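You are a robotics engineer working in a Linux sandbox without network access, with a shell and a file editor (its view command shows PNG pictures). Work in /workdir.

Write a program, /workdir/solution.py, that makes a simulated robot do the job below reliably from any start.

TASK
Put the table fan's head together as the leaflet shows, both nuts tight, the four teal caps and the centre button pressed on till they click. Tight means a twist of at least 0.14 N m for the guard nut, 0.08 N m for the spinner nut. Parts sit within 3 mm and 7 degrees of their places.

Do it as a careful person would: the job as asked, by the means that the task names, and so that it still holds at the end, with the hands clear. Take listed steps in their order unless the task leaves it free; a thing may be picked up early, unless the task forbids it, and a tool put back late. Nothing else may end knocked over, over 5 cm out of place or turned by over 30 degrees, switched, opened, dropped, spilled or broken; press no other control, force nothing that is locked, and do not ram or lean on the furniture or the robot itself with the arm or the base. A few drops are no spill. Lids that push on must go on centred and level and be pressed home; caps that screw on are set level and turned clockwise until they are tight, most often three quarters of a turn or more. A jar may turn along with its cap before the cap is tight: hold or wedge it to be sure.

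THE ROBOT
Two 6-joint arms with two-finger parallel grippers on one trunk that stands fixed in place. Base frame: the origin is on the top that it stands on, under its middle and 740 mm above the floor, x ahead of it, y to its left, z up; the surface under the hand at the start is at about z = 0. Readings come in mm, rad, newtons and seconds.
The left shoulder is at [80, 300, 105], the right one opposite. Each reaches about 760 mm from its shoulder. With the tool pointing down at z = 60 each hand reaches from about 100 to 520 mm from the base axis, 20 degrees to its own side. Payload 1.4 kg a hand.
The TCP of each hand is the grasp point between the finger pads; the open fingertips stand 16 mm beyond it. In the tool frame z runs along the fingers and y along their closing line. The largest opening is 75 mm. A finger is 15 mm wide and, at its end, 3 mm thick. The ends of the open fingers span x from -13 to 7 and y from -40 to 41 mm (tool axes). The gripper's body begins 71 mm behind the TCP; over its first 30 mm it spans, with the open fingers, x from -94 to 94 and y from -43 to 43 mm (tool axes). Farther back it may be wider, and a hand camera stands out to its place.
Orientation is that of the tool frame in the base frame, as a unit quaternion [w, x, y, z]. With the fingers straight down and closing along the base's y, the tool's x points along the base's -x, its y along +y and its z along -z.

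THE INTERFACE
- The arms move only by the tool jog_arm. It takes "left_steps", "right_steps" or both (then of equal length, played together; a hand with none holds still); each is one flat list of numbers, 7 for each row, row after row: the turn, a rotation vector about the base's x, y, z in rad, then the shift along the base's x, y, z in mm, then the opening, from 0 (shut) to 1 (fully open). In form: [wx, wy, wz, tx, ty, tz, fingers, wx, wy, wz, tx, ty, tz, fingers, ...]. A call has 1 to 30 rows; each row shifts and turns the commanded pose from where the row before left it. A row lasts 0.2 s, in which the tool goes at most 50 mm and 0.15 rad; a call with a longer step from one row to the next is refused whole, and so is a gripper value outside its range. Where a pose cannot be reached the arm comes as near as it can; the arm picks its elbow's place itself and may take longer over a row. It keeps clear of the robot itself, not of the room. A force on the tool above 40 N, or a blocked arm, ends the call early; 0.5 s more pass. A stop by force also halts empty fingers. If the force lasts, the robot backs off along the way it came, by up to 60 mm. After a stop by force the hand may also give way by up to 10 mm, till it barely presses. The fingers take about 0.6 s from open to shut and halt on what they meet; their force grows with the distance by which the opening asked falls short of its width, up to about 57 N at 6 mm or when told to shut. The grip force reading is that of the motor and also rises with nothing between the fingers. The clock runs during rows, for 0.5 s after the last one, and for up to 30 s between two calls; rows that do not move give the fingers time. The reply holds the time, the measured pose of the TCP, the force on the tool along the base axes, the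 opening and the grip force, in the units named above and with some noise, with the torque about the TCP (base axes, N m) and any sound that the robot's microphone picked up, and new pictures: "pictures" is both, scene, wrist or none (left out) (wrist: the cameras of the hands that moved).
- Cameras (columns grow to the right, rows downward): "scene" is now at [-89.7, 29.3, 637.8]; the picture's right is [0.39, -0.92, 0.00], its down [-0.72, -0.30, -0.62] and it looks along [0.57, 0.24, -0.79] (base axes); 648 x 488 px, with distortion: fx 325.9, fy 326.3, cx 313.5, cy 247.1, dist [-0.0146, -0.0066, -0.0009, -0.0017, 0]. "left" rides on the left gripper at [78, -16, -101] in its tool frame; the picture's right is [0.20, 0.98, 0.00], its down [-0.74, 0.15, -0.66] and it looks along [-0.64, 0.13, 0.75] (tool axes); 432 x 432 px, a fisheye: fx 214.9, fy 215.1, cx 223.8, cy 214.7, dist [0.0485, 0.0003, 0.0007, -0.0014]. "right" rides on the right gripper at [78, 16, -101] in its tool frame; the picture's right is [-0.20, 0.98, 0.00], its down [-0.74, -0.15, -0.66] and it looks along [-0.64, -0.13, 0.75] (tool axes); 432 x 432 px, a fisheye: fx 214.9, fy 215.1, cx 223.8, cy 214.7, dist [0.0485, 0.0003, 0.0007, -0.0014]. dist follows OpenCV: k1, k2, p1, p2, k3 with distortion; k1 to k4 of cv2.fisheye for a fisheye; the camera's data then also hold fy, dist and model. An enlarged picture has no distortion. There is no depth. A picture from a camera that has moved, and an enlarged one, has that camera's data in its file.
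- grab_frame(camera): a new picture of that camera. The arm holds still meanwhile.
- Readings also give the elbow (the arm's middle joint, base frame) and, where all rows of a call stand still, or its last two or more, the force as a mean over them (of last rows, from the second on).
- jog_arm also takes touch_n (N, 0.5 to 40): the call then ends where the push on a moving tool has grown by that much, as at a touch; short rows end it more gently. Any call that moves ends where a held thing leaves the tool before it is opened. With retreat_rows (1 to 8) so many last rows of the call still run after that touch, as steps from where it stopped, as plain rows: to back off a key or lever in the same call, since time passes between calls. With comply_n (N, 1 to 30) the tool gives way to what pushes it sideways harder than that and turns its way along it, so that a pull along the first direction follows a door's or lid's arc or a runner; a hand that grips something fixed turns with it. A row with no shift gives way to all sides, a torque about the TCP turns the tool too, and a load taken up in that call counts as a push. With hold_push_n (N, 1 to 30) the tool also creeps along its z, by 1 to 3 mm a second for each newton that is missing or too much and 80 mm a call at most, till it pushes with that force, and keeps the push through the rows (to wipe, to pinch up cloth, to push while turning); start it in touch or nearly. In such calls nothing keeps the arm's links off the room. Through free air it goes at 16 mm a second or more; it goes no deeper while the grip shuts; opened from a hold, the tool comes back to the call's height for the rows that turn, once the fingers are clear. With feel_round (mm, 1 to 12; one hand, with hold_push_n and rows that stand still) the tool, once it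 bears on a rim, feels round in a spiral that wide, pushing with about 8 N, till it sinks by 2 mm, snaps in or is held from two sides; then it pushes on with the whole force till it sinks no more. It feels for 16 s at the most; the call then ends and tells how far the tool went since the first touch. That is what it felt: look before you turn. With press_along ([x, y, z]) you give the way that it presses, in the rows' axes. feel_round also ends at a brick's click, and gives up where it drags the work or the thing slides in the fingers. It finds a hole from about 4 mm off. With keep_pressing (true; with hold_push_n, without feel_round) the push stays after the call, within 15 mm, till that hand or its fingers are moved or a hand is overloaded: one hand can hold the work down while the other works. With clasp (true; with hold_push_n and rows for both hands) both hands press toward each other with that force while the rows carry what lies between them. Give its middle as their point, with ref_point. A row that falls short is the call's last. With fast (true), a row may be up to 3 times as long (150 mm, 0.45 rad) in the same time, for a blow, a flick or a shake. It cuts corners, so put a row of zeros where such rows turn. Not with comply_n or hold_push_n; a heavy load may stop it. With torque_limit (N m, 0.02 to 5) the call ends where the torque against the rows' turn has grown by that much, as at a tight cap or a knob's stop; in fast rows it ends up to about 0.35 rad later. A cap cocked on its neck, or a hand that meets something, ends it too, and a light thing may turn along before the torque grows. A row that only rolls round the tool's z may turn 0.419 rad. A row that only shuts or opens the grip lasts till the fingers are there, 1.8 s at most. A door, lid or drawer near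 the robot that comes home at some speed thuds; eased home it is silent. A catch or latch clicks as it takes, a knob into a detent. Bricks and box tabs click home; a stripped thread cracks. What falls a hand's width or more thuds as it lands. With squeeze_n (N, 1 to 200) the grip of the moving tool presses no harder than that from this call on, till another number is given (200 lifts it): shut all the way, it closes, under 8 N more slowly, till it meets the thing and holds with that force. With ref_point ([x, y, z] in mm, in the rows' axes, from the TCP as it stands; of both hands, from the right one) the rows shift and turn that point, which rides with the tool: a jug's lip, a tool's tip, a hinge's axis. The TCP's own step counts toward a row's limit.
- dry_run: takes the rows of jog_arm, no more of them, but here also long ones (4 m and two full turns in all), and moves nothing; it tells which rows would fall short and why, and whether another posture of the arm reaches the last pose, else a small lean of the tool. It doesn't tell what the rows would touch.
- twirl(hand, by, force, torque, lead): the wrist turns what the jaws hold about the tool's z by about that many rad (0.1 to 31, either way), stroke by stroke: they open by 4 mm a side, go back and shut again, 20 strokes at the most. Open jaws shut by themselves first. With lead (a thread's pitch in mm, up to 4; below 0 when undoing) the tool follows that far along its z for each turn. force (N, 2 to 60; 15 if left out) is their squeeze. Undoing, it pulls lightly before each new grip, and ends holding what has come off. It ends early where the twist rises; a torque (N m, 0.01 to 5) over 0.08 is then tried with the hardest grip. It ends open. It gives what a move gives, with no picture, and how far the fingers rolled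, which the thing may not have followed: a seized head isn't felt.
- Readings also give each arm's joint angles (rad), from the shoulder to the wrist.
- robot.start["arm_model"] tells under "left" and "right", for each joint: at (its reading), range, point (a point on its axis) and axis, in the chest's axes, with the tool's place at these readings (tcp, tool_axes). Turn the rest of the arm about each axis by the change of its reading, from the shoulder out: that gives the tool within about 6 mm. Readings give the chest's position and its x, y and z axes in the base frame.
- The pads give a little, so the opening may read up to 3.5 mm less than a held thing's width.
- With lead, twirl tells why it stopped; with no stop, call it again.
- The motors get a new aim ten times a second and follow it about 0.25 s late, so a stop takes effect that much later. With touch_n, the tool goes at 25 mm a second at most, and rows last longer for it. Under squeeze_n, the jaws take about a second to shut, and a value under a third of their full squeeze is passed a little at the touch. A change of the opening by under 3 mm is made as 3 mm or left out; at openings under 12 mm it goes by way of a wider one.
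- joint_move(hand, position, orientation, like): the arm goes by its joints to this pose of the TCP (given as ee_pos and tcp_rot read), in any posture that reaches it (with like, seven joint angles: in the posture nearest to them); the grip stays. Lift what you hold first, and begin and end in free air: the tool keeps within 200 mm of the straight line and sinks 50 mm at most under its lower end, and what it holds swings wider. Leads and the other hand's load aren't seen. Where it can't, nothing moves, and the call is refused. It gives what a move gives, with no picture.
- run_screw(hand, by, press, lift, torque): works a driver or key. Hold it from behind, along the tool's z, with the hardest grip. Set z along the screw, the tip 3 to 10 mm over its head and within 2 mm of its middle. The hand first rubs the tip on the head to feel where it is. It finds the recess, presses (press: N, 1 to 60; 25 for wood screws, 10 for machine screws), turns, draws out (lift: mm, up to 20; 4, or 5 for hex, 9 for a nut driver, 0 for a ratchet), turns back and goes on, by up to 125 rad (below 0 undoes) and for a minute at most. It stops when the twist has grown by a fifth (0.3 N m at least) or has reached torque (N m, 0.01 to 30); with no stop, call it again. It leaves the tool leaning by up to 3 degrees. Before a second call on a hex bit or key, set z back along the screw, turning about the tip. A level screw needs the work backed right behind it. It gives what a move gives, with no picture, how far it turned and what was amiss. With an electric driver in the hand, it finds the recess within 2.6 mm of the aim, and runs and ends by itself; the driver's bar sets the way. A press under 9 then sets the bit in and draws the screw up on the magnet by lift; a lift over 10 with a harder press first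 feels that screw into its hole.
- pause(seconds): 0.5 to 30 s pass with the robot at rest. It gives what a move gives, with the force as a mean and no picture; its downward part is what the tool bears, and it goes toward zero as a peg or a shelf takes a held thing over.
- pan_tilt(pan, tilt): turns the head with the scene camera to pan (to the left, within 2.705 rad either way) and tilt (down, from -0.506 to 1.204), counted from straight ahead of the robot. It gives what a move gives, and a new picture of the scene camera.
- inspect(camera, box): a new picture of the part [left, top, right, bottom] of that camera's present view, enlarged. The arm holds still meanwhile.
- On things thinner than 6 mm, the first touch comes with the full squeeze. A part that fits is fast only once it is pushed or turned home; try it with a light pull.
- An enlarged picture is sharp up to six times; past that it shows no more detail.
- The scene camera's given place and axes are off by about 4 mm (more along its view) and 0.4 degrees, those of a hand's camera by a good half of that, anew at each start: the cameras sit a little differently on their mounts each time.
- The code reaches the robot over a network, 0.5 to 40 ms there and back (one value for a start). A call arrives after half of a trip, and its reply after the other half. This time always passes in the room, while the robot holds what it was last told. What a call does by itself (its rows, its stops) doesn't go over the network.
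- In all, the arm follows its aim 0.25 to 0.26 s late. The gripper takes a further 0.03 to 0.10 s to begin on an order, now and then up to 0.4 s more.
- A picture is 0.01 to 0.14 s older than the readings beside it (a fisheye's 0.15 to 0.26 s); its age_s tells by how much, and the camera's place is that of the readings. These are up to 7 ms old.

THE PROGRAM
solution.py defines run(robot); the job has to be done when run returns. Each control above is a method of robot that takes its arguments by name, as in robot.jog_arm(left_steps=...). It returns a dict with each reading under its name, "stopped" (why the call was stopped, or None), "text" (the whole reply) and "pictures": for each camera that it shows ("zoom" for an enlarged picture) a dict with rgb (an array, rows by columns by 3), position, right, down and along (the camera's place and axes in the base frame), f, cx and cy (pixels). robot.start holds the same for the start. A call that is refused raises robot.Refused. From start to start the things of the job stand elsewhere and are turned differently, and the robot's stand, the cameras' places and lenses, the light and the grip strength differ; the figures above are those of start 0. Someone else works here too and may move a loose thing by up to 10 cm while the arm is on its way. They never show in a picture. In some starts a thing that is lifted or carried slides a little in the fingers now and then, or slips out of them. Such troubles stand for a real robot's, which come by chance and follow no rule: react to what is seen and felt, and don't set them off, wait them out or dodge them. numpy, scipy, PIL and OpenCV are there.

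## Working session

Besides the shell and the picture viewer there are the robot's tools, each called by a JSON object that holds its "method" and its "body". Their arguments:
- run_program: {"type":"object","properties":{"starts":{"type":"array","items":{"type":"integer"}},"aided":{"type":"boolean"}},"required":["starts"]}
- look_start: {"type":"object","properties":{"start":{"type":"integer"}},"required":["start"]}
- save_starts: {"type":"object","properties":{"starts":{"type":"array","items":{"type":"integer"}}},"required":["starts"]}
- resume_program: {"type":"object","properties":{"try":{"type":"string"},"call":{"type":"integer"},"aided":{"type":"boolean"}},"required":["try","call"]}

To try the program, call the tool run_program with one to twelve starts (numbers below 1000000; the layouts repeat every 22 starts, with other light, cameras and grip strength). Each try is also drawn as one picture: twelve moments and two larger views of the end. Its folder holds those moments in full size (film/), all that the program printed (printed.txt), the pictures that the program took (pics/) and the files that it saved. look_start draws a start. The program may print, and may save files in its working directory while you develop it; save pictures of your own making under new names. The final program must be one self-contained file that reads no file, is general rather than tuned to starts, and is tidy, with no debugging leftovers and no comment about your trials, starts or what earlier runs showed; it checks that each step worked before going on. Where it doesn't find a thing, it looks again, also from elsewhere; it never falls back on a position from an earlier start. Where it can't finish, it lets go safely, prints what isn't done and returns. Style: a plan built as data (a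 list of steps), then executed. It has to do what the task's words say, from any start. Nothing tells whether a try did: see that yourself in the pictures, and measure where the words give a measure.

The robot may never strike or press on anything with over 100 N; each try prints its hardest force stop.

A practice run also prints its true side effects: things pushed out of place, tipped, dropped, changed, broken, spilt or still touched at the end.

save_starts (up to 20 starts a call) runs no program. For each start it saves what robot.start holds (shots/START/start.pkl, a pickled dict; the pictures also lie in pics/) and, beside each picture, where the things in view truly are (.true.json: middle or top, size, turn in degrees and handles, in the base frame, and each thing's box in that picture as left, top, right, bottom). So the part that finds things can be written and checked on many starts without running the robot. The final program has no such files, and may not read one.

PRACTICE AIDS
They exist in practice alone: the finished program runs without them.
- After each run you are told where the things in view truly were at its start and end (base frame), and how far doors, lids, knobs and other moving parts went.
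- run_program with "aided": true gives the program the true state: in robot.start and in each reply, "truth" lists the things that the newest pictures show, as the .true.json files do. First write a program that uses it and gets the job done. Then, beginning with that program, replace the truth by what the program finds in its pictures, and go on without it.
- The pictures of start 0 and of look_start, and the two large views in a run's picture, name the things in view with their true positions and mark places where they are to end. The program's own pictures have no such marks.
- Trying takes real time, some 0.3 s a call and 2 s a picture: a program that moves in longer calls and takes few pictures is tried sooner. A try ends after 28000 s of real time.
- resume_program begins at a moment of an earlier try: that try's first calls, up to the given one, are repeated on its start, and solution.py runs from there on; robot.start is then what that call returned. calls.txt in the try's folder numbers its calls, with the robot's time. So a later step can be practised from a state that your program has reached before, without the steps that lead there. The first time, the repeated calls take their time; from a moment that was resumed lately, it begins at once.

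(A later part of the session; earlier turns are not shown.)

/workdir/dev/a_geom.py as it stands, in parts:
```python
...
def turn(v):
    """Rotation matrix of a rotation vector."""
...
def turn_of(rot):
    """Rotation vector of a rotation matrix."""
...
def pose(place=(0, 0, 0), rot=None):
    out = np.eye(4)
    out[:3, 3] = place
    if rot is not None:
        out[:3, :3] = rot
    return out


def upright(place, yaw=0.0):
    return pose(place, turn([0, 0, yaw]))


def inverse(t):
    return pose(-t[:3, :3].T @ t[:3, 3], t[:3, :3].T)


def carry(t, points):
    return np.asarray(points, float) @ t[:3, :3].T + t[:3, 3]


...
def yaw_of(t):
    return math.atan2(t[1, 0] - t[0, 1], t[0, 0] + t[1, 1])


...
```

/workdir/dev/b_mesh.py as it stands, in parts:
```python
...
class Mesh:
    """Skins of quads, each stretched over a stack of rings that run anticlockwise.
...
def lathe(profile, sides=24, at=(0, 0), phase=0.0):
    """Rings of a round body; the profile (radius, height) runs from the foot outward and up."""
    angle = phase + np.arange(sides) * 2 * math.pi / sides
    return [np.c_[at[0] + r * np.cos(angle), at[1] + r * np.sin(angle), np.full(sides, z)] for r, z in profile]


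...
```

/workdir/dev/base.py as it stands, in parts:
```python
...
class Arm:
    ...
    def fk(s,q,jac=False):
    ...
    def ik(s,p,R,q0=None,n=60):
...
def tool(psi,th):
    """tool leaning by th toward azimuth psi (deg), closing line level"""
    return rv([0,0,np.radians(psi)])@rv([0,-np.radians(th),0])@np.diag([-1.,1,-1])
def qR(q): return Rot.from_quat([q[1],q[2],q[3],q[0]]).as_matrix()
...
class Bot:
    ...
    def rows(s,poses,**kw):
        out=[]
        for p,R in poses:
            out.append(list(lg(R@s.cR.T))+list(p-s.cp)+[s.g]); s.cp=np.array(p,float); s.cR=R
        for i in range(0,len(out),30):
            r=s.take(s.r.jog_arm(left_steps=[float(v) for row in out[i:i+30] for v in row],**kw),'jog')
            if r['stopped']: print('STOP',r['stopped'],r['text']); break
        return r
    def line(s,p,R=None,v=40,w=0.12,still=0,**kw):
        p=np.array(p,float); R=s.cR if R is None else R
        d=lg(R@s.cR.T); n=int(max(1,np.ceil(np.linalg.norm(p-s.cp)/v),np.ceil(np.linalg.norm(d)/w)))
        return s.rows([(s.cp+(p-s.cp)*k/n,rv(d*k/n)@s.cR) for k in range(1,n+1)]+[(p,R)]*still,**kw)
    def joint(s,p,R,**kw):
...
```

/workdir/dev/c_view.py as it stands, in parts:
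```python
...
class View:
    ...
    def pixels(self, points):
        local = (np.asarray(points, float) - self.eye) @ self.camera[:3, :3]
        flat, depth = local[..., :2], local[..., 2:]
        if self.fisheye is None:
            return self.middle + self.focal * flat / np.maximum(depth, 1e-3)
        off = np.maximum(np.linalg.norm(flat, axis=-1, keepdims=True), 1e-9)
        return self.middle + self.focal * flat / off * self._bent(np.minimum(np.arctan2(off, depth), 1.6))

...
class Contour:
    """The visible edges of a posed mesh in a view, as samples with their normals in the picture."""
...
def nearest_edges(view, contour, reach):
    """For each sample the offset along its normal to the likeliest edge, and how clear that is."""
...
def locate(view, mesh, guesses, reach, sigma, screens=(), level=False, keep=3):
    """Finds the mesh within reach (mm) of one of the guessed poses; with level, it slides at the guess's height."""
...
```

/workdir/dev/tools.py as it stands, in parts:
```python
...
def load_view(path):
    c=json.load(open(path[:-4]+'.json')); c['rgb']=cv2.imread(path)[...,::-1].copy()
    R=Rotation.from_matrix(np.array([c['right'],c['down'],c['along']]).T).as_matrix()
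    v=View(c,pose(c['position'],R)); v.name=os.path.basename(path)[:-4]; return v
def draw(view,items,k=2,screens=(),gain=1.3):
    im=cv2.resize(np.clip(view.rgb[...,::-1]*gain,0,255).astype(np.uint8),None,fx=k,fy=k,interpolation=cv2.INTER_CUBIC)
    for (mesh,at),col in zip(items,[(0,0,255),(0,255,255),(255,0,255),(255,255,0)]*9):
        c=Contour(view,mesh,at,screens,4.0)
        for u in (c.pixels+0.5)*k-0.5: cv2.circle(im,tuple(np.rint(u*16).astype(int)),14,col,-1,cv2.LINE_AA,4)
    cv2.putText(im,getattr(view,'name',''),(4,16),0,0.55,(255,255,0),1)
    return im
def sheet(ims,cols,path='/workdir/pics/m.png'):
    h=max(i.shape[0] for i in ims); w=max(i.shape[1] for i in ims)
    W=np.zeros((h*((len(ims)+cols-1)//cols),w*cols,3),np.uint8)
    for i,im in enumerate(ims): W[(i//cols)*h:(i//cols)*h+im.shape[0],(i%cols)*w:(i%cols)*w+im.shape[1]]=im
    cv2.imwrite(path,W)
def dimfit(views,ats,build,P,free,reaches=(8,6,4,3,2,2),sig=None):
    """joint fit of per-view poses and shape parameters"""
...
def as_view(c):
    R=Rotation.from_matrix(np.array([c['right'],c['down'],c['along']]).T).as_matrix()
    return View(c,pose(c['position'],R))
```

View /workdir/pics/m.png

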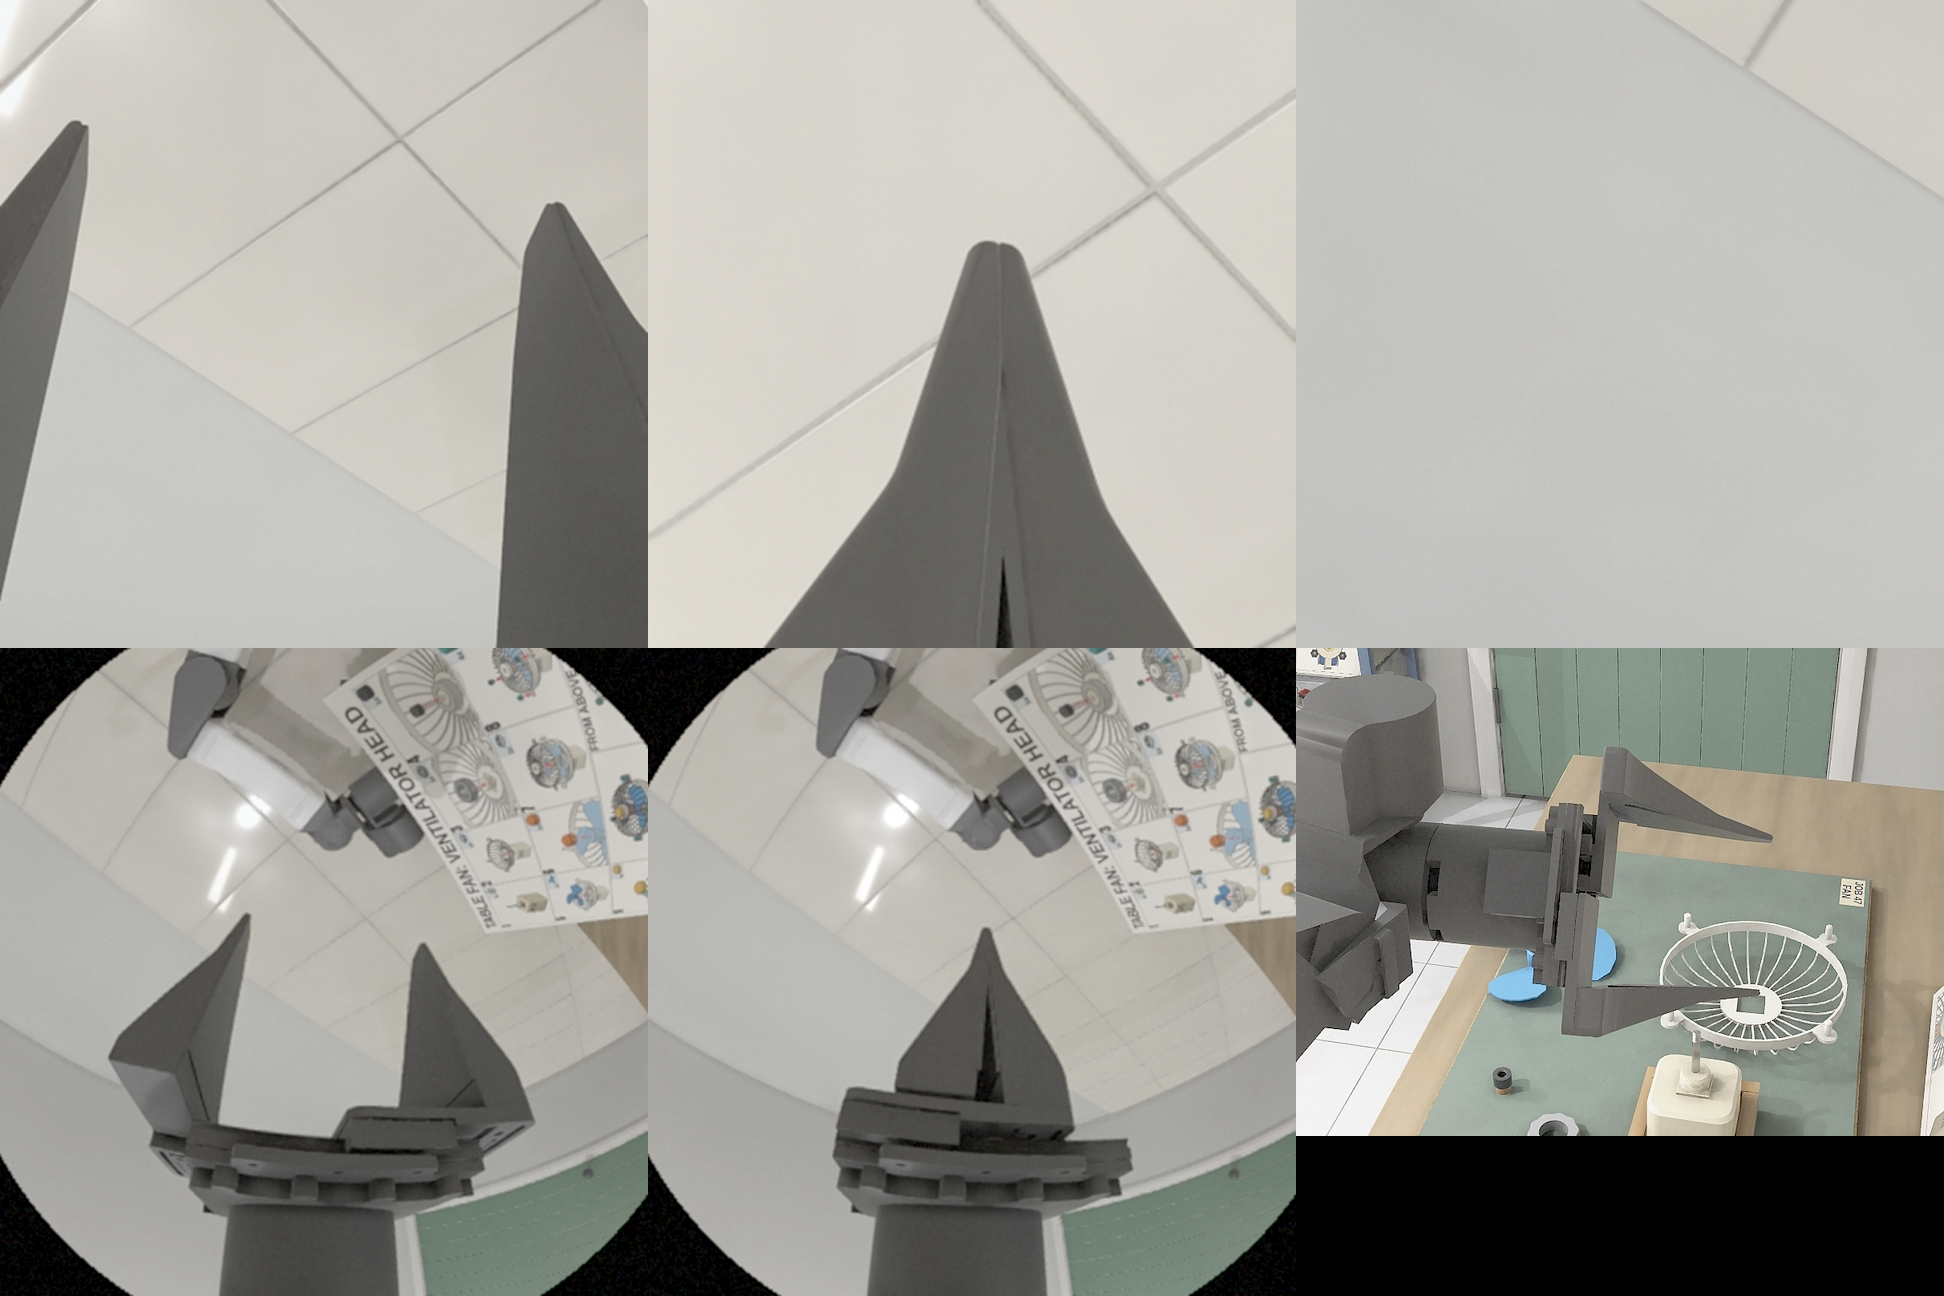

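```bash
cd /workdir; cat > dev/f6.py <<'E'
import sys; sys.path.insert(0,'/workdir/dev')
from tools import *
from scipy.optimize import least_squares
D='/workdir/runs/007_start18/pics/'; S='/workdir/runs/003_start0/pics/'; S6='/workdir/runs/006_start18/pics/'
ats=pickle.load(open('/tmp/hub.pkl','rb'))
B=[(14.5,-3.5,3.5),(40.3,-18,1.3),(54.5,-16.8,2),(63.5,-6.8,4.7),(66.2,10.3,7.9),(59.6,30,12.5),(48.6,41,15),(38.6,41.6,16.4),(30.3,32.6,15.9),(21.5,17.6,13),(12,9,12)]
P={f'{a}{i}':B[i][k] for i in range(len(B)) for k,a in enumerate('xyz')}; P['t']=1.4
def prop(P):
    o=np.array([[P[f'{a}{i}'] for a in 'xyz'] for i in range(len(B))]); m=np.tile(o.mean(0),(len(o),1)); d=np.array([0,0,P['t']])
    bl=[[carry(upright([0,0,0],k*120*DEG),r) for r in (m-d,o-d,o,m)] for k in range(3)]
    return Mesh(lathe([(3.2,0),(15,0),(15,19.2),(14.2,20),(3.2,20),(3.2,0)]),*bl,tone=(-1,0,1))
vs=[load_view(f) for f in (S+'005_zoom.png',S6+'034_zoom.png',D+'028_zoom.png',D+'029_zoom.png')]
A=[]
for v,a,y in zip(vs,ats,(180,-89,-89,-89)):
    a=a@upright([0,0,0],y*DEG-yaw_of(a))
    f=locate(v,prop(P),[a@upright([0,0,0],k*DEG) for k in range(-12,13,3)],4,[3,3,3,.05,.05,.2]); print(f.quality,yaw_of(f.at)/DEG); A.append(f.at)
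P,A=dimfit(vs,A,prop,P,list(P),(5,4,3,2,2))
print([tuple(round(float(P[f'{a}{i}']),1) for a in 'xyz') for i in range(len(B))])
ims=[draw(v,[(prop(P),a)],1.3) for v,a in zip(vs,A)]
sheet(ims,2)
E
python dev/f6.py | cut -c1-900; python - <<'E'
import pickle,numpy as np
np.set_printoptions(precision=3,suppress=True,linewidth=170)
st=pickle.load(open('/workdir/shots/18/start.pkl','rb')); m=st['arm_model']['left']
for k,v in m.items(): print(k,v)
print({k:v for k,v in st.items() if k not in('pictures','arm_model','text','truth')})
E
```

```text
0.6976127320954907 179.8395243877423
0.683206106870229 -88.8869444043013
0.7655172413793103 -88.87884822013602
0.535377358490566 -89.21722113999705
q 0.79 {'x0': '14.13±0.25', 'y0': '-4.93±0.16', 'z0': '2.95±0.05', 'x1': '39.40±0.21', 'y1': '-17.48±0.24', 'z1': '1.38±0.05', 'x2': '54.19±0.27', 'y2': '-16.54±0.34', 'z2': '2.43±0.13', 'x3': '63.39±0.17', 'y3': '-6.38±0.44', 'z3': '4.84±0.14', 'x4': '66.12±0.16', 'y4': '12.74±0.46', 'z4': '8.48±0.13', 'x5': '59.85±0.21', 'y5': '29.88±0.37', 'z5': '12.58±0.10', 'x6': '48.72±0.26', 'y6': '41.00±0.30', 'z6': '15.55±0.09', 'x7': '38.35±0.30', 'y7': '41.74±0.25', 'z7': '16.81±0.12', 'x8': '29.42±0.30', 'y8': '32.16±0.33', 'z8': '15.77±0.12', 'x9': '21.27±0.29', 'y9': '17.81±0.37', 'z9': '13.47±0.11', 'x10': '12.76±0.20', 'y10': '8.57±0.20', 'z10': '11.07±0.11', 't': '1.64±0.02'}
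[(14.1, -4.9, 3.0), (39.4, -17.5, 1.4), (54.2, -16.5, 2.4), (63.4, -6.4, 4.8), (66.1, 12.7, 8.5), (59.9, 29.9, 12.6), (48.7, 41.0, 15.5), (38.4, 41.7, 16.8), (29.4, 32.2, 15.8), (21.3, 17.8, 13.5), (12.8, 8.6, 11.1)]
at [0.00663, 0.44803, 0.0, 1.31999, 1.3926, 1.56521, 0.00471]
range [[-2.58309, 3.01942], [-1.53589, 2.05949], [0.0, 0.0], [0.03491, 3.05433], [-1.53589, 1.53589], [0.03491, 3.10669], [-2.05949, 2.05949]]
point [[60.0, 300.0, -40.9], [80.0, 299.8, 0.0], [80.0, 299.8, 0.0], [194.4, 299.1, 238.0], [446.4, 297.4, 248.8], [484.5, 297.2, 174.1], [444.3, 297.3, 139.5]]
axis [[0.0, 0.0, -1.0], [0.0066, 1.0, 0.0], [0.0, 0.0, 0.0], [0.0066, 1.0, 0.0], [0.0066, 1.0, 0.0], [0.9998, -0.0066, -0.0191], [0.0191, 0.0054, 0.9998]]
slides [False, False, False, False, False, False, False]
tcp [397.8, 296.6, 9.4]
tool_axes [[-0.9998, 0.0019, 0.0191], [0.0018, 1.0, -0.0054], [-0.0191, -0.0054, -0.9998]]
{'stopped': None, 't': 0.0, 'left_ee_pos': [397.7, 296.6, 114.4], 'left_tcp_rot': [-0.01, 0.001, 1.0, -0.003], 'left_force': [0.1, 0.1, -0.1], 'left_moment': [-0.02, -0.02, 0.01], 'left_gripper_width': 75.0, 'left_gripper_force': 0.1, 'left_joint angles': [0.007, 0.449, 0.0, 1.319, 1.393, 1.566, 0.005], 'left_elbow': [194.1, 299.0, 343.0], 'right_ee_pos': [396.7, -297.3, 121.7], 'right_tcp_rot': [-0.017, -0.007, 1.0, 0.003], 'right_force': [-0.3, -0.9, 1.2], 'right_moment': [-0.01, 0.0, 0.0], 'right_gripper_width': 75.0, 'right_gripper_force': 0.2, 'right_joint angles': [0.007, 0.461, 0.0, 1.274, 1.44, 1.566, -0.007], 'right_elbow': [196.7, -299.1, 342.0], 'chest position': [0.1, 0.1, 105.0], 'chest axes': [[1.0, 0.0, 0.0], [0.0, 1.0, 0.0], [0.0, 0.0, 1.0]], 'head pan, tilt': [0.403, 0.902]}
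```

View /workdir/pics/m.png

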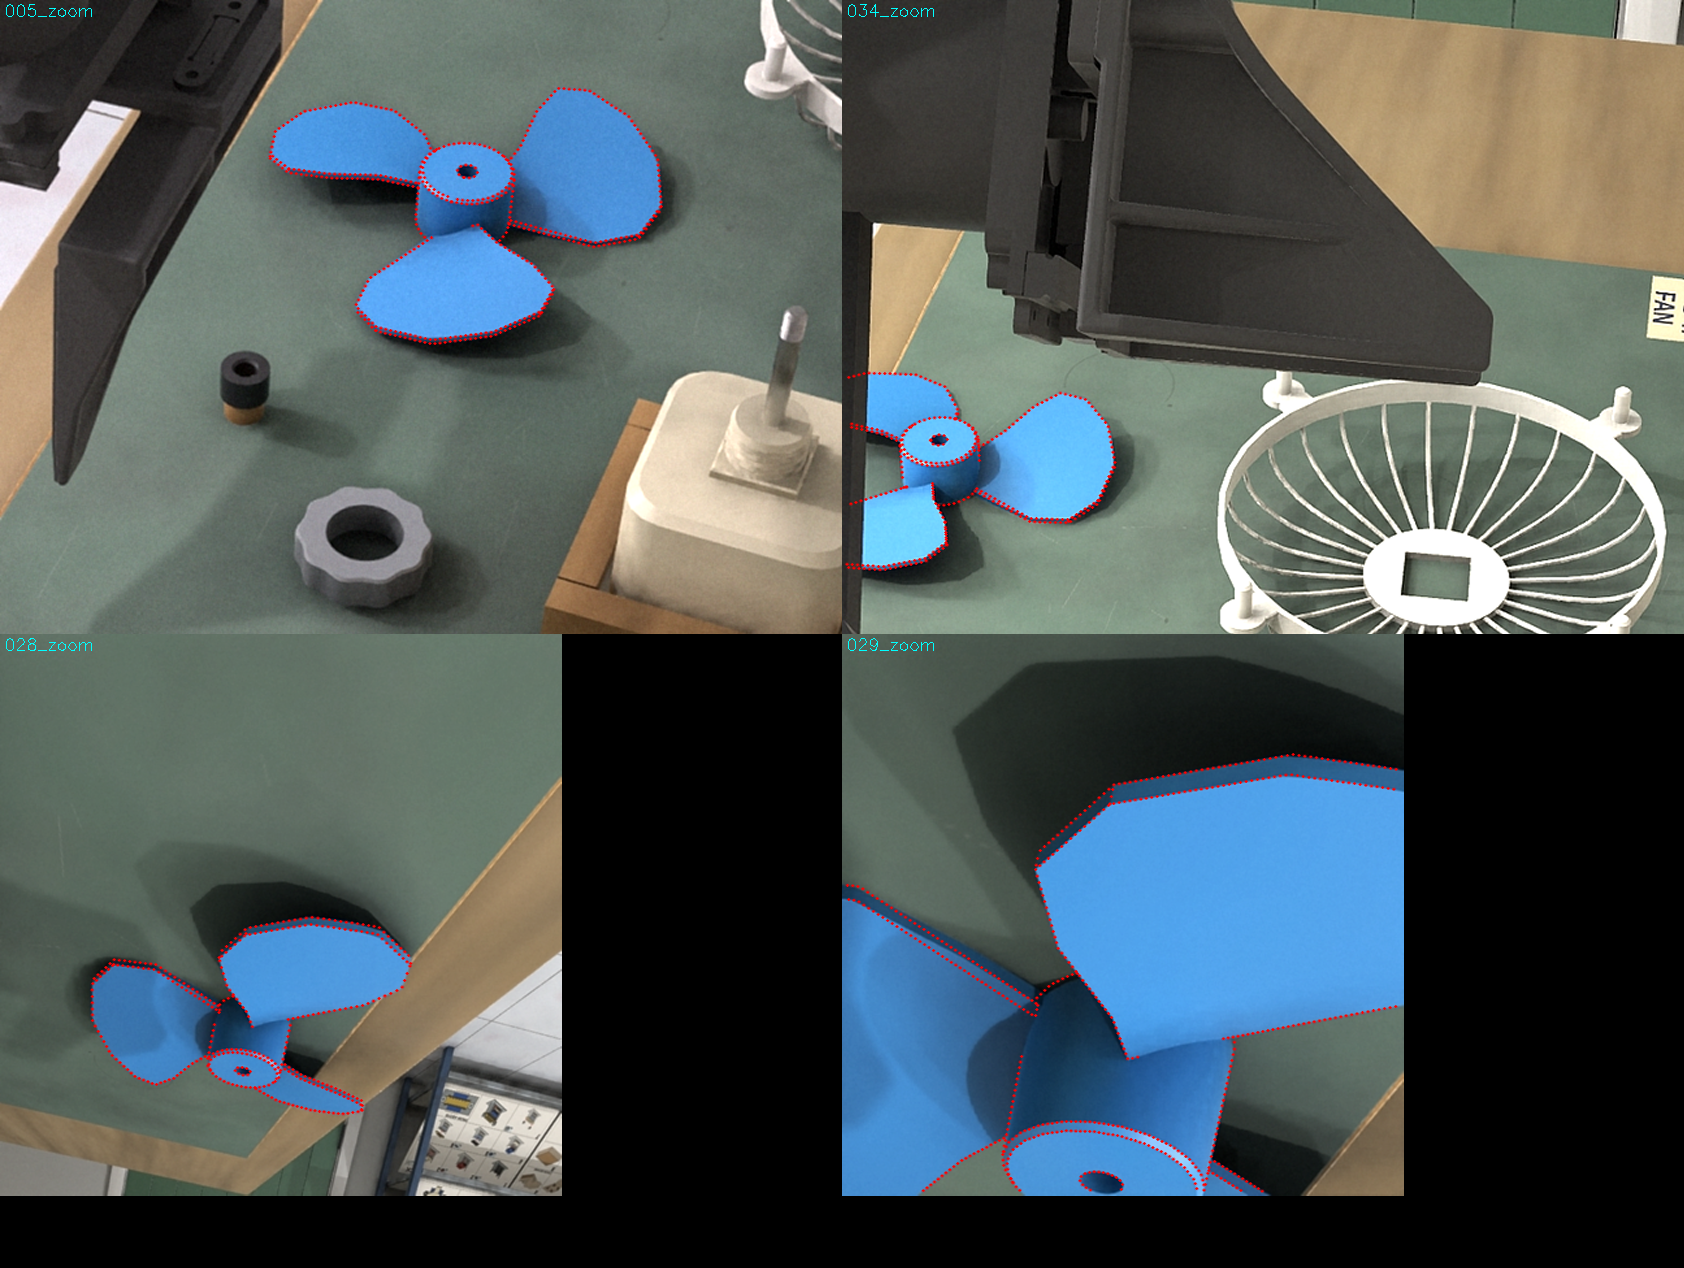

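```bash
cd /workdir; cat > dev/f7.py <<'E'
import sys; sys.path.insert(0,'/workdir/dev')
from tools import *
S6='/workdir/runs/006_start18/pics/'
def qpose(r):
    q=r['left_tcp_rot']; return pose(r['left_ee_pos'],Rotation.from_quat(q[1:]+q[:1]).as_matrix())
log=pickle.load(open('/workdir/runs/006_start18/log.pkl','rb'))
last=[e for e in log if 'left_ee_pos' in e]
T=qpose(last[-1]); print([e['left_gripper_width'] for e in last[-4:]])
def fingers(P,w):
    prof=[(-56,-95,7.5,0,0),(-56,-95,7.5,0,P['t3']),(-38,-59,7.5,0,None),(-27.5,-44,7.5,0,None),(P['zk'],None,7.5,0,P['t1']),(15,P['xa'],7.5,0,P['t0']),(16,P['xa']+1.4,6.5,.4,P['t0']-.8),(16,0,0,1,1)]
    rings=[]
    for z,x0,x1,y0,y1 in prof:
        if y1 is None: y1=np.interp(z,[-56,P['zk']],[P['t3'],P['t1']])
        if x0 is None: x0=np.interp(z,[-27.5,15],[-44,P['xa']])
        rings.append([(x0,w/2+y0,z),(x1,w/2+y0,z),(x1,w/2+y1,z),(x0,w/2+y1,z)])
    rings=np.array(rings)
    return Mesh(rings,rings[:,::-1]*[1,-1,1],tone=(-1,-1,-1))
P=dict(t0=3,t1=8,zk=-14,t3=25,xa=-4)
if __name__=='__main__':
    vs=[load_view(S6+n+'.png') for n in('036_zoom','039_zoom','035_left','038_left')]; W=[75,0,75,0]
    ims=[draw(v,[(fingers(P,w),T)],1.5,gain=2.2) for v,w in zip(vs,W)]
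    sheet(ims,4)
E
python dev/f7.py
```

```text
[75.0, 75.0, 75.0, 0.0]
```

View /workdir/pics/m.png

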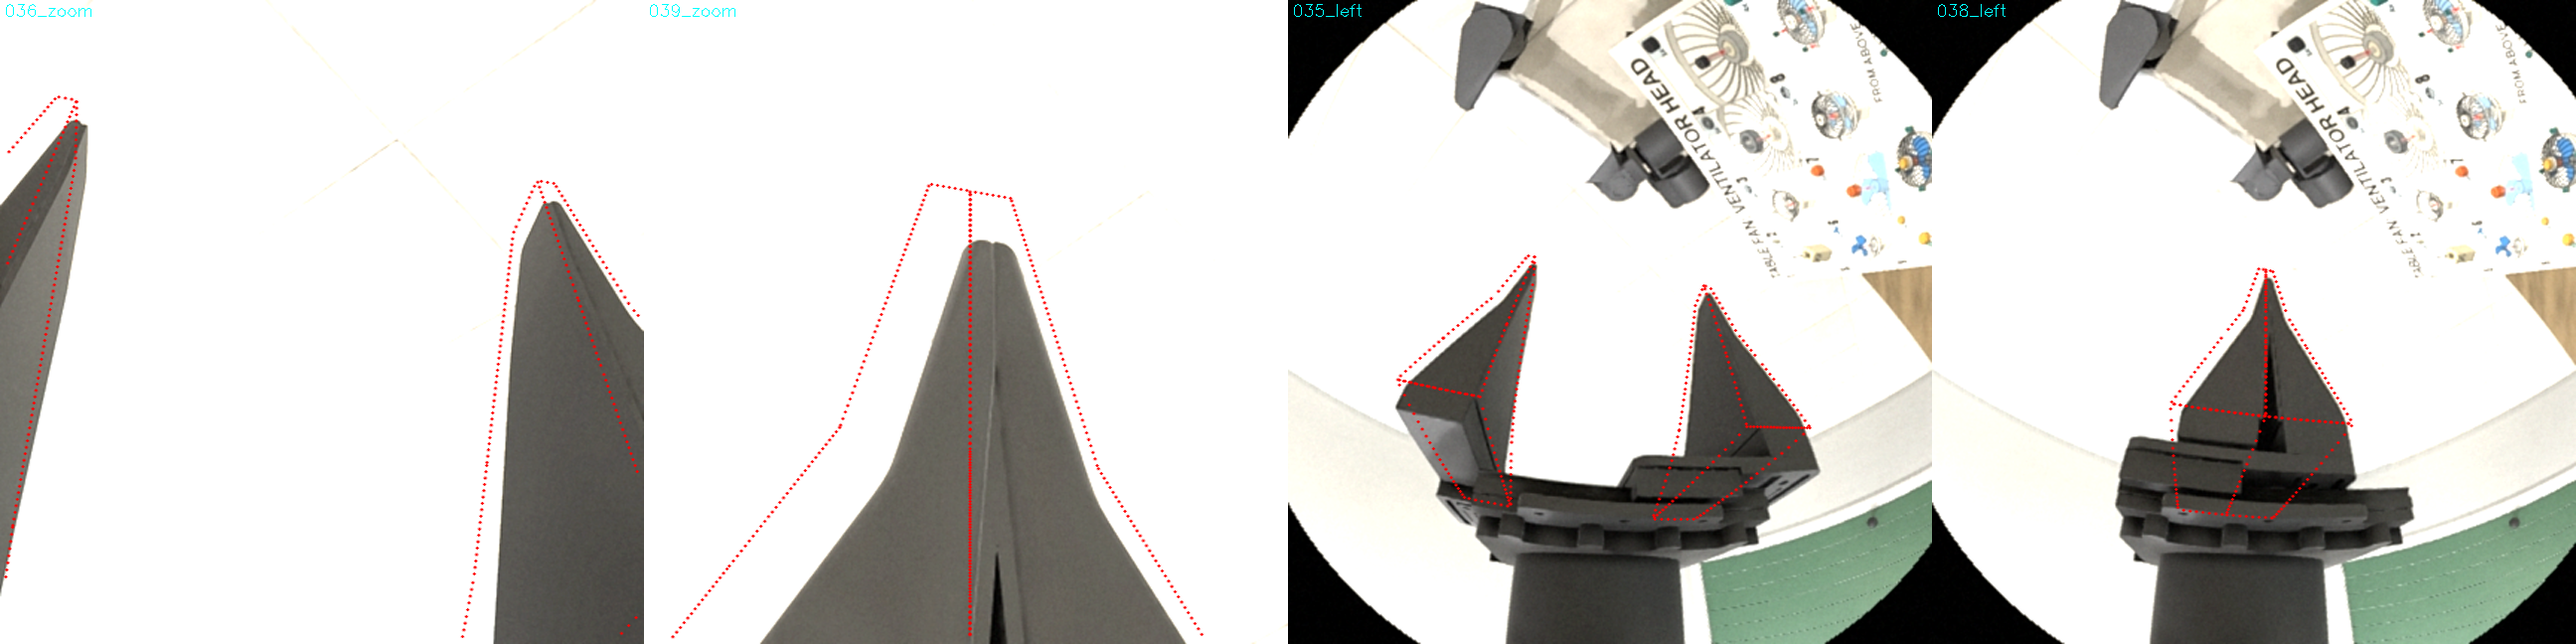

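```bash
cd /workdir; cat > dev/f8.py <<'E'
import sys; sys.path.insert(0,'/workdir/dev')
from f7 import *
def gfit(views,build,P,S,reaches):
    P=dict(P); P0=dict(P); free=list(S); sg=np.array([1/S[k]**2 for k in free])
    for reach in reaches:
        F=[]
        for i,v in enumerate(views):
            mesh,at=build(P,i); c=Contour(v,mesh,at,(),3.0); off,cl=nearest_edges(v,c,reach*(1 if v.fisheye is None else .5))
            cl=cl*(c.local[:,2]>-55.5); F.append((c,(c.pixels*c.normals).sum(1)+off,cl))
        def miss(P):
            out=[]
            for i,(v,(c,aim,cl)) in enumerate(zip(views,F)):
                mesh,at=build(P,i); a,b=mesh.points[c.ends[:,0]],mesh.points[c.ends[:,1]]
                out.append((v.pixels(carry(at,a+(b-a)*c.share[:,None]))*c.normals).sum(1)-aim)
            return np.concatenate(out)
        cl=np.concatenate([f[2] for f in F]); m=miss(P); J=np.stack([(miss({**P,k:P[k]+1e-3})-m)/1e-3 for k in free],1); x=np.zeros(len(free)); d0=np.array([P[k]-P0[k] for k in free])
        for wd in (1,.7,.5,.4):
            r=m+J@x; w=cl/(1+(r/(wd*reach))**2)**2; H=J.T@(J*w[:,None])+np.diag(sg); x-=np.linalg.solve(H,J.T@(w*r)+sg*(x+d0))
        for k,d in zip(free,x): P[k]+=d
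    r=m+J@x; sd=np.sqrt(np.diag(np.linalg.inv(H)))
    print('q',np.mean((cl>.25)&(abs(r)<1.2)).round(2),{k:f'{P[k]:.2f}±{s:.2f}' for k,s in zip(free,sd)})
    return P
def fingers(P,w):
    prof=[(-58,-95,P['xb'],0,0),(-58,-95,P['xb'],P['g'],P['t3']),(-38,-59,None,None,None),(-27.5,P['xm'],None,None,None),(P['zk'],None,7.5,0,P['t1']),(15,P['xa'],7.5,0,P['t0']),(16,P['xa']+1.4,6.7,.1,P['t0']-.5),(16,0,0,1,1)]
    rings=[]
    for z,x0,x1,y0,y1 in prof:
        if y1 is None: y1=np.interp(z,[-58,P['zk']],[P['t3'],P['t1']]); y0=np.interp(z,[-58,P['zk']],[P['g'],0]); x1=np.interp(z,[-58,P['zk']],[P['xb'],7.5])
        if x0 is None: x0=np.interp(z,[-27.5,15],[P['xm'],P['xa']])
        rings.append([(x0,w/2+y0+P['e'],z),(x1,w/2+y0+P['e'],z),(x1,w/2+y1+P['e'],z),(x0,w/2+y1+P['e'],z)])
    rings=np.array(rings)
    return Mesh(rings,rings[:,::-1]*[1,-1,1],tone=(-1,-1,-1))
if __name__=='__main__':
    vs=[load_view(S6+n+'.png') for n in('036_zoom','039_zoom','035_left','038_left')]; W=[75,0,75,0]
    P=dict(t0=2,t1=7,zk=-14,t3=24,xa=-4,xm=-44,xb=7.5,g=1,e=0.01,x=-4,y=1.5,z=0,a=0,b=0,c=0)
    def build(P,i): return fingers(P,W[i]),T@pose([P['x'],P['y'],P['z']],turn(np.array([P['a'],P['b'],P['c']])*DEG))
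    S=dict(t0=1,t1=2,zk=5,t3=3,xa=2,xm=3,xb=1,g=2,e=.2,x=3,y=3,z=3,a=.3,b=.3,c=.3)
    P=gfit(vs,build,P,S,(16,12,8,6,4,3,2,2))
    sheet([draw(v,[build(P,i)],1.5,gain=2.2) for i,v in enumerate(vs)],4)
    for s in range(20):
        st=pickle.load(open(f'/workdir/shots/{s}/start.pkl','rb')); v=as_view(st['pictures']['left']); t=qpose(st)
        f=locate(v,fingers(P,75),[t],5,[3,3,3,.005,.005,.005]); a=inverse(t)@v.camera; b=inverse(f.at)@v.camera
        print(s,round(f.quality,2),a[:3,3],b[:3,3],turn_of(a[:3,:3]@turn([0,0,0]).T)/DEG,turn_of(b[:3,:3])/DEG)
E
python dev/f8.py
```

```text
[75.0, 75.0, 75.0, 0.0]
q 0.49 {'t0': '2.31±0.04', 't1': '7.01±0.05', 'zk': '-12.05±0.20', 't3': '25.54±0.23', 'xa': '-5.97±0.32', 'xm': '-40.18±0.31', 'xb': '7.96±0.34', 'g': '2.92±0.17', 'e': '-0.63±0.03', 'x': '-0.57±0.07', 'y': '1.59±0.02', 'z': '-4.88±0.14', 'a': '-0.10±0.05', 'b': '-0.76±0.22', 'c': '-0.07±0.04'}
0 0.49 [ 77.32 -15.71 -99.88] [ 75.83 -13.33 -98.07] [-34.39 -27.89  74.77] [-34.3  -27.89  74.7 ]
1 0.46 [ 78.11 -17.   -99.49] [ 79.01 -14.4  -99.81] [-34.39 -27.97  74.73] [-34.29 -28.    74.66]
2 0.51 [ 78.   -17.5  -99.48] [ 77.13 -16.6  -96.19] [-34.42 -27.88  74.66] [-34.3  -27.92  74.59]
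3 0.47 [ 78.58 -17.16 -99.47] [ 76.81 -15.53 -99.38] [-34.35 -27.95  74.65] [-34.31 -27.93  74.63]
4 0.35 [ 78.54 -17.21 -99.65] [ 75.19 -15.2  -97.78] [-34.42 -27.96  74.6 ] [-34.4  -27.95  74.58]
5 0.44 [ 79.01 -15.9  -99.83] [ 76.38 -15.51 -93.56] [-34.48 -28.    74.67] [-34.44 -28.01  74.7 ]
6 0.48 [ 77.3  -16.6  -99.51] [ 79.29 -16.35 -98.76] [-34.44 -27.95  74.7 ] [-34.39 -27.93  74.68]
7 0.49 [  77.92  -15.5  -100.  ] [ 76.41 -13.57 -96.3 ] [-34.34 -27.89  74.75] [-34.33 -27.9   74.77]
8 0.51 [ 77.37 -17.05 -99.11] [ 76.89 -14.45 -95.4 ] [-34.3  -27.97  74.65] [-34.27 -27.95  74.59]
9 0.41 [ 77.21 -16.6  -99.56] [ 76.1  -16.65 -97.15] [-34.3  -27.88  74.74] [-34.21 -27.92  74.7 ]
10 0.47 [ 78.41 -15.3  -99.41] [ 77.29 -15.66 -95.82] [-34.41 -28.04  74.6 ] [-34.35 -28.02  74.63]
11 0.53 [ 77.48 -16.96 -99.8 ] [ 77.09 -15.   -95.28] [-34.24 -27.89  74.69] [-34.24 -27.88  74.74]
12 0.46 [ 78.2  -17.2  -99.54] [ 76.89 -15.41 -94.46] [-34.37 -27.86  74.75] [-34.32 -27.84  74.77]
13 0.43 [ 77.   -16.7  -99.43] [ 76.67 -15.34 -98.21] [-34.37 -27.8   74.86] [-34.28 -27.84  74.8 ]
14 0.45 [ 76.85 -16.35 -99.46] [ 75.73 -14.   -95.35] [-34.29 -27.84  74.76] [-34.2  -27.86  74.74]
15 0.38 [ 77.31 -17.1  -99.51] [ 77.45 -16.02 -96.92] [-34.32 -27.93  74.67] [-34.23 -27.97  74.62]
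16 0.42 [ 78.52 -15.3  -99.51] [  79.3   -13.92 -100.78] [-34.24 -27.89  74.69] [-34.23 -27.86  74.68]
17 0.49 [ 78.71 -15.1  -99.4 ] [ 75.41 -15.93 -95.81] [-34.44 -27.76  74.74] [-34.35 -27.8   74.72]
18 0.48 [ 77.57 -15.65 -99.28] [ 79.19 -16.05 -96.49] [-34.42 -28.01  74.62] [-34.39 -27.99  74.68]
19 0.44 [ 78.97 -15.86 -99.28] [ 77.64 -14.76 -98.24] [-34.36 -27.95  74.59] [-34.31 -27.96  74.57]
```

View /workdir/pics/m.png

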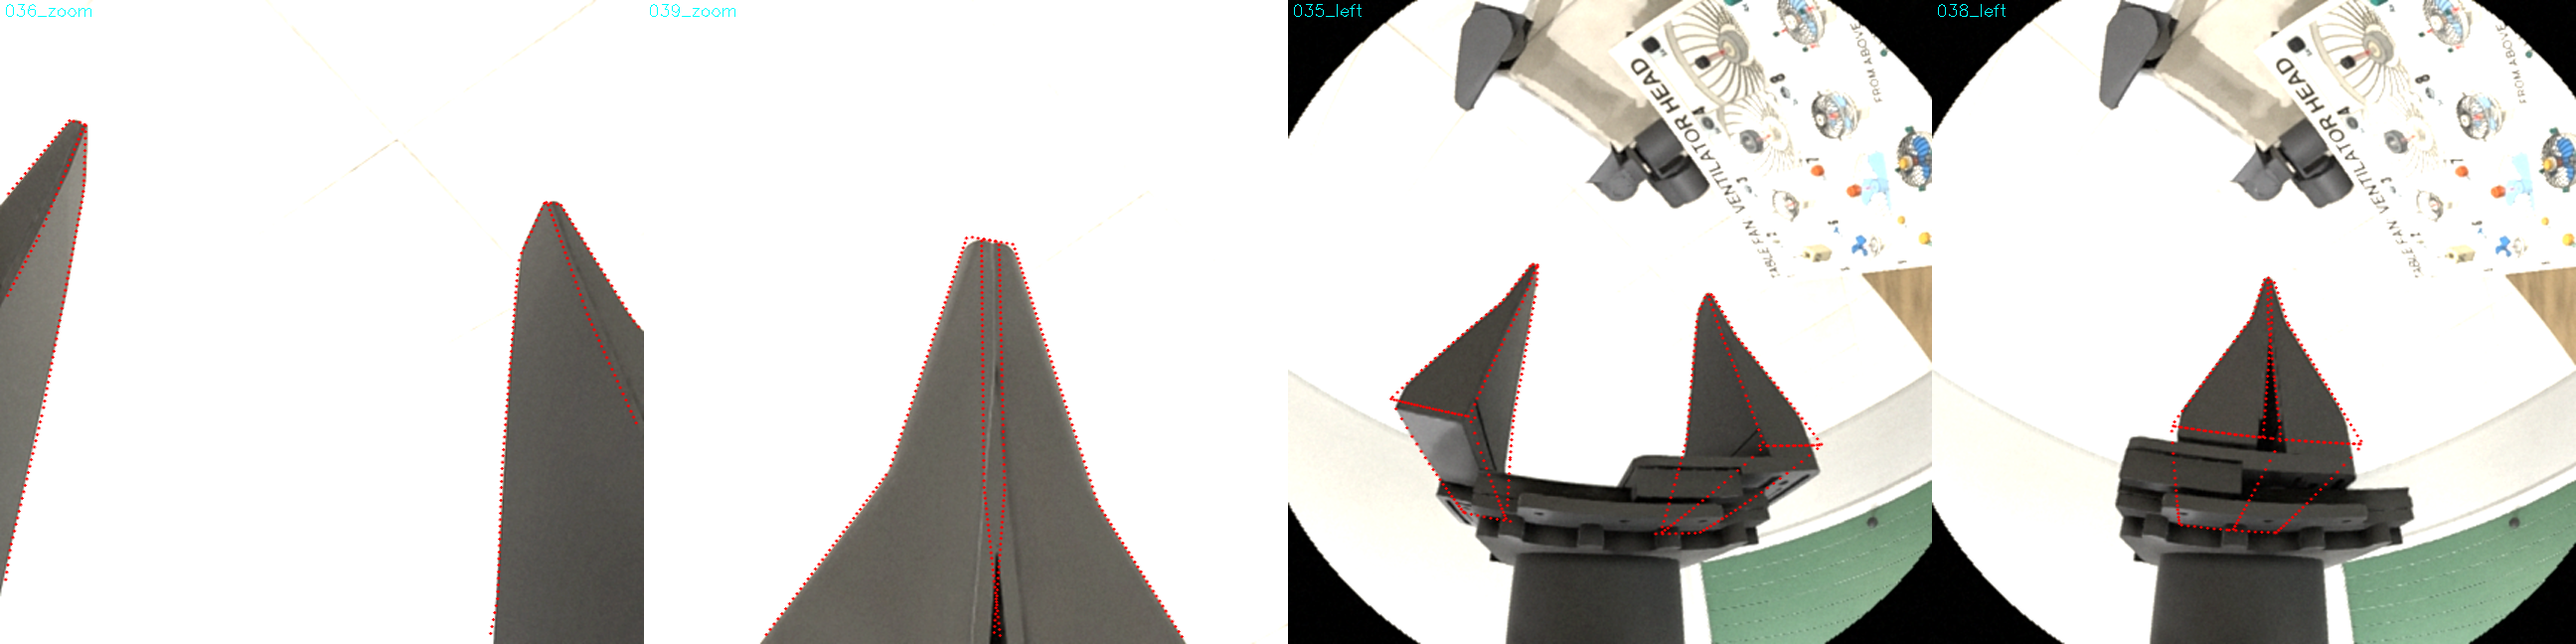

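```bash
cd /workdir; cat dev/e1.py; python - <<'E'
import sys; sys.path.insert(0,'/workdir/dev')
from base import *
st=pickle.load(open('/workdir/shots/18/start.pkl','rb')); A=Arm(st)
np.set_printoptions(formatter={'float':lambda v:f'{v:6.2f}'})
for run in ('005_start18','007_start18'):
  log=pickle.load(open(f'/workdir/runs/{run}/log.pkl','rb')); prev=None
  for e in log:
    if e['tag']!='jog': continue
    q=np.array(e['left_joint angles'])[[0,1,3,4,5,6]]
    qr,_=A.ik(np.array(e['left_ee_pos']),qR(e['left_tcp_rot']),q); qc,er=A.ik(e['cp'],e['cR'],q)
    if prev is not None: print(f"{e['t']:5.1f}",np.degrees(qc-prev),np.degrees(qr-qc),np.array(e['left_ee_pos'])-e['cp'],e['left_force'],e['stopped'] or '')
    prev=qc
E
```

```text
def run(robot):
    b=Bot(robot); b.show('start')
    b.joint([400,250,200],tool(0,30)); b.show('up')
    b.line(b.cp,still=2); b.show('still')
    b.line(b.cp,still=2); b.show('still')
    for d in ([0,0,-1],[0,0,1],[1,0,0],[-1,0,0]):
      for k in range(5):
        b.line(b.cp+d); b.show(str(d))
    sc=robot.pan_tilt(pan=0.2,tilt=0.6)['pictures']['scene']
    P=np.array([380,60,340.]); v=P-sc['position']; v/=np.linalg.norm(v)
    z=np.cross(v,[0,0,1.]); z/=np.linalg.norm(z)
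    for y in (np.cross(z,v),v,-v):
        R=np.stack([np.cross(y,z),y,z],1)
        q,e=b.A.ik(P,R,b.q); print(q,e)
        if e>1: continue
        b.joint(P,R); b.show('pose')
        u=proj(sc,P-z*60)
        b.zoom('scene',[u[0]-100,u[1]-75,u[0]+100,u[1]+75])
        u=proj(sc,P-z*30)
        b.zoom('scene',[u[0]-54,u[1]-41,u[0]+54,u[1]+41])
    c=b.frame('left'); print(b.last['text'])
    c=b.zoom('left',[150,150,300,300]); print({k:(v if k!='rgb' else v.shape) for k,v in c.items()})
    b.g=0; b.line(b.cp); b.show('shut')
    c=b.frame('left')
    c=b.zoom('left',[187,160,259,232]); print({k:(v if k!='rgb' else v.shape) for k,v in c.items()})
    c=b.zoom('left',[20,160,92,232]); print({k:(v if k!='rgb' else v.shape) for k,v in c.items()}); print(b.last['text'])
    b.save()Traceback (most recent call last):
  File "<stdin>", line 6, in <module>
FileNotFoundError: [Errno 2] No such file or directory: '/workdir/runs/005_start18/log.pkl'
```

```bash
cd /workdir; cat > dev/e4.py <<'E'
def run(robot):
    b=Bot(robot); rng=np.random.default_rng(0); rec=[]
    b.joint([400,220,170],tool(-15,30)); b.joint([490,110,160],tool(-24,30)); b.line(b.cp,still=1)
    q0,_=b.A.ik(b.cp,b.cR,b.q)
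    def goq(q,still=0,tag=''):
        b.rows([b.A.fk(q)]*(1+still)); qr,_=b.A.ik(b.p,b.R,b.q); rec.append((tag,q.copy(),qr,b.q.copy(),b.p-b.cp,b.last['left_force'],b.last['left_moment']))
    for k in range(4): goq(q0,3,'rest')
    u=np.radians([.05,.05,.05,.15,.15,.15])
    for s in [1]*8+[-1]*16+[1]*8: q0=q0+s*u; goq(q0,0,'ramp')
    for s in [10,-10,-10,10,4,-4,-4,4]: q0=q0+s*u; goq(q0,0,'step'); goq(q0,3,'rest')
    for k in range(20): q0=q0+rng.normal(size=6)*u*3; goq(q0,0,'rand')
    pickle.dump(rec,open('rec.pkl','wb'))
E
cat dev/base.py dev/e4.py > solution.py
```

```text
(no output)
```

{"method": "run_program", "body": {"starts": [18]}}

```text
start 18: the program ran to its end; ended at 64 s after 75 calls; force stops 0; side effects: none; picture: runs/009_start18/film.png
truly, at the start (base frame, mm): rear guard middle [676.0, 76.0, 35.0], turned -177.0 degrees; shaft spacer middle [535.0, 260.0, 24.0], turned -180.0 degrees; fan propeller middle [693.0, 269.0, 21.0], turned -89.0 degrees; front guard middle [181.0, 108.0, 32.0], turned 170.0 degrees; guard nut middle [490.0, 205.0, 17.0], turned 180.0 degrees; spinner nut middle [367.0, 167.0, 20.0], turned 132.0 degrees; guard cap middle [366.0, 267.0, 18.0], turned 90.0 degrees; guard cap middle [381.0, 214.0, 18.0], turned 148.0 degrees; guard cap middle [327.0, 218.0, 18.0], turned 170.0 degrees; guard cap middle [369.0, 99.0, 18.0], turned -123.0 degrees; centre button middle [234.0, 277.0, 18.0], turned 89.0 degrees; fan head leaflet middle [515.0, -165.0, 133.0], turned 176.0 degrees; fan job board middle [510.0, 145.0, 21.0], turned -180.0 degrees; fan housing middle [510.0, 100.0, 69.0], turned -180.0 degrees
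truly, at the end (base frame, mm): rear guard middle [676.0, 76.0, 35.0], turned -177.0 degrees; shaft spacer middle [535.0, 260.0, 24.0], turned -180.0 degrees; fan propeller middle [693.0, 269.0, 21.0], turned -89.0 degrees; front guard middle [181.0, 108.0, 32.0], turned 170.0 degrees; guard nut middle [490.0, 205.0, 17.0], turned 180.0 degrees; spinner nut middle [367.0, 167.0, 20.0], turned 132.0 degrees; guard cap middle [366.0, 267.0, 18.0], turned 90.0 degrees; guard cap middle [381.0, 214.0, 18.0], turned 148.0 degrees; guard cap middle [327.0, 218.0, 18.0], turned 170.0 degrees; guard cap middle [369.0, 99.0, 18.0], turned -123.0 degrees; centre button middle [234.0, 277.0, 18.0], turned 89.0 degrees; fan housing middle [510.0, 100.0, 69.0], turned -180.0 degrees; fan job board middle [510.0, 145.0, 21.0], turned -180.0 degrees; fan head leaflet middle [515.0, -165.0, 133.0], turned 176.0 degrees
```

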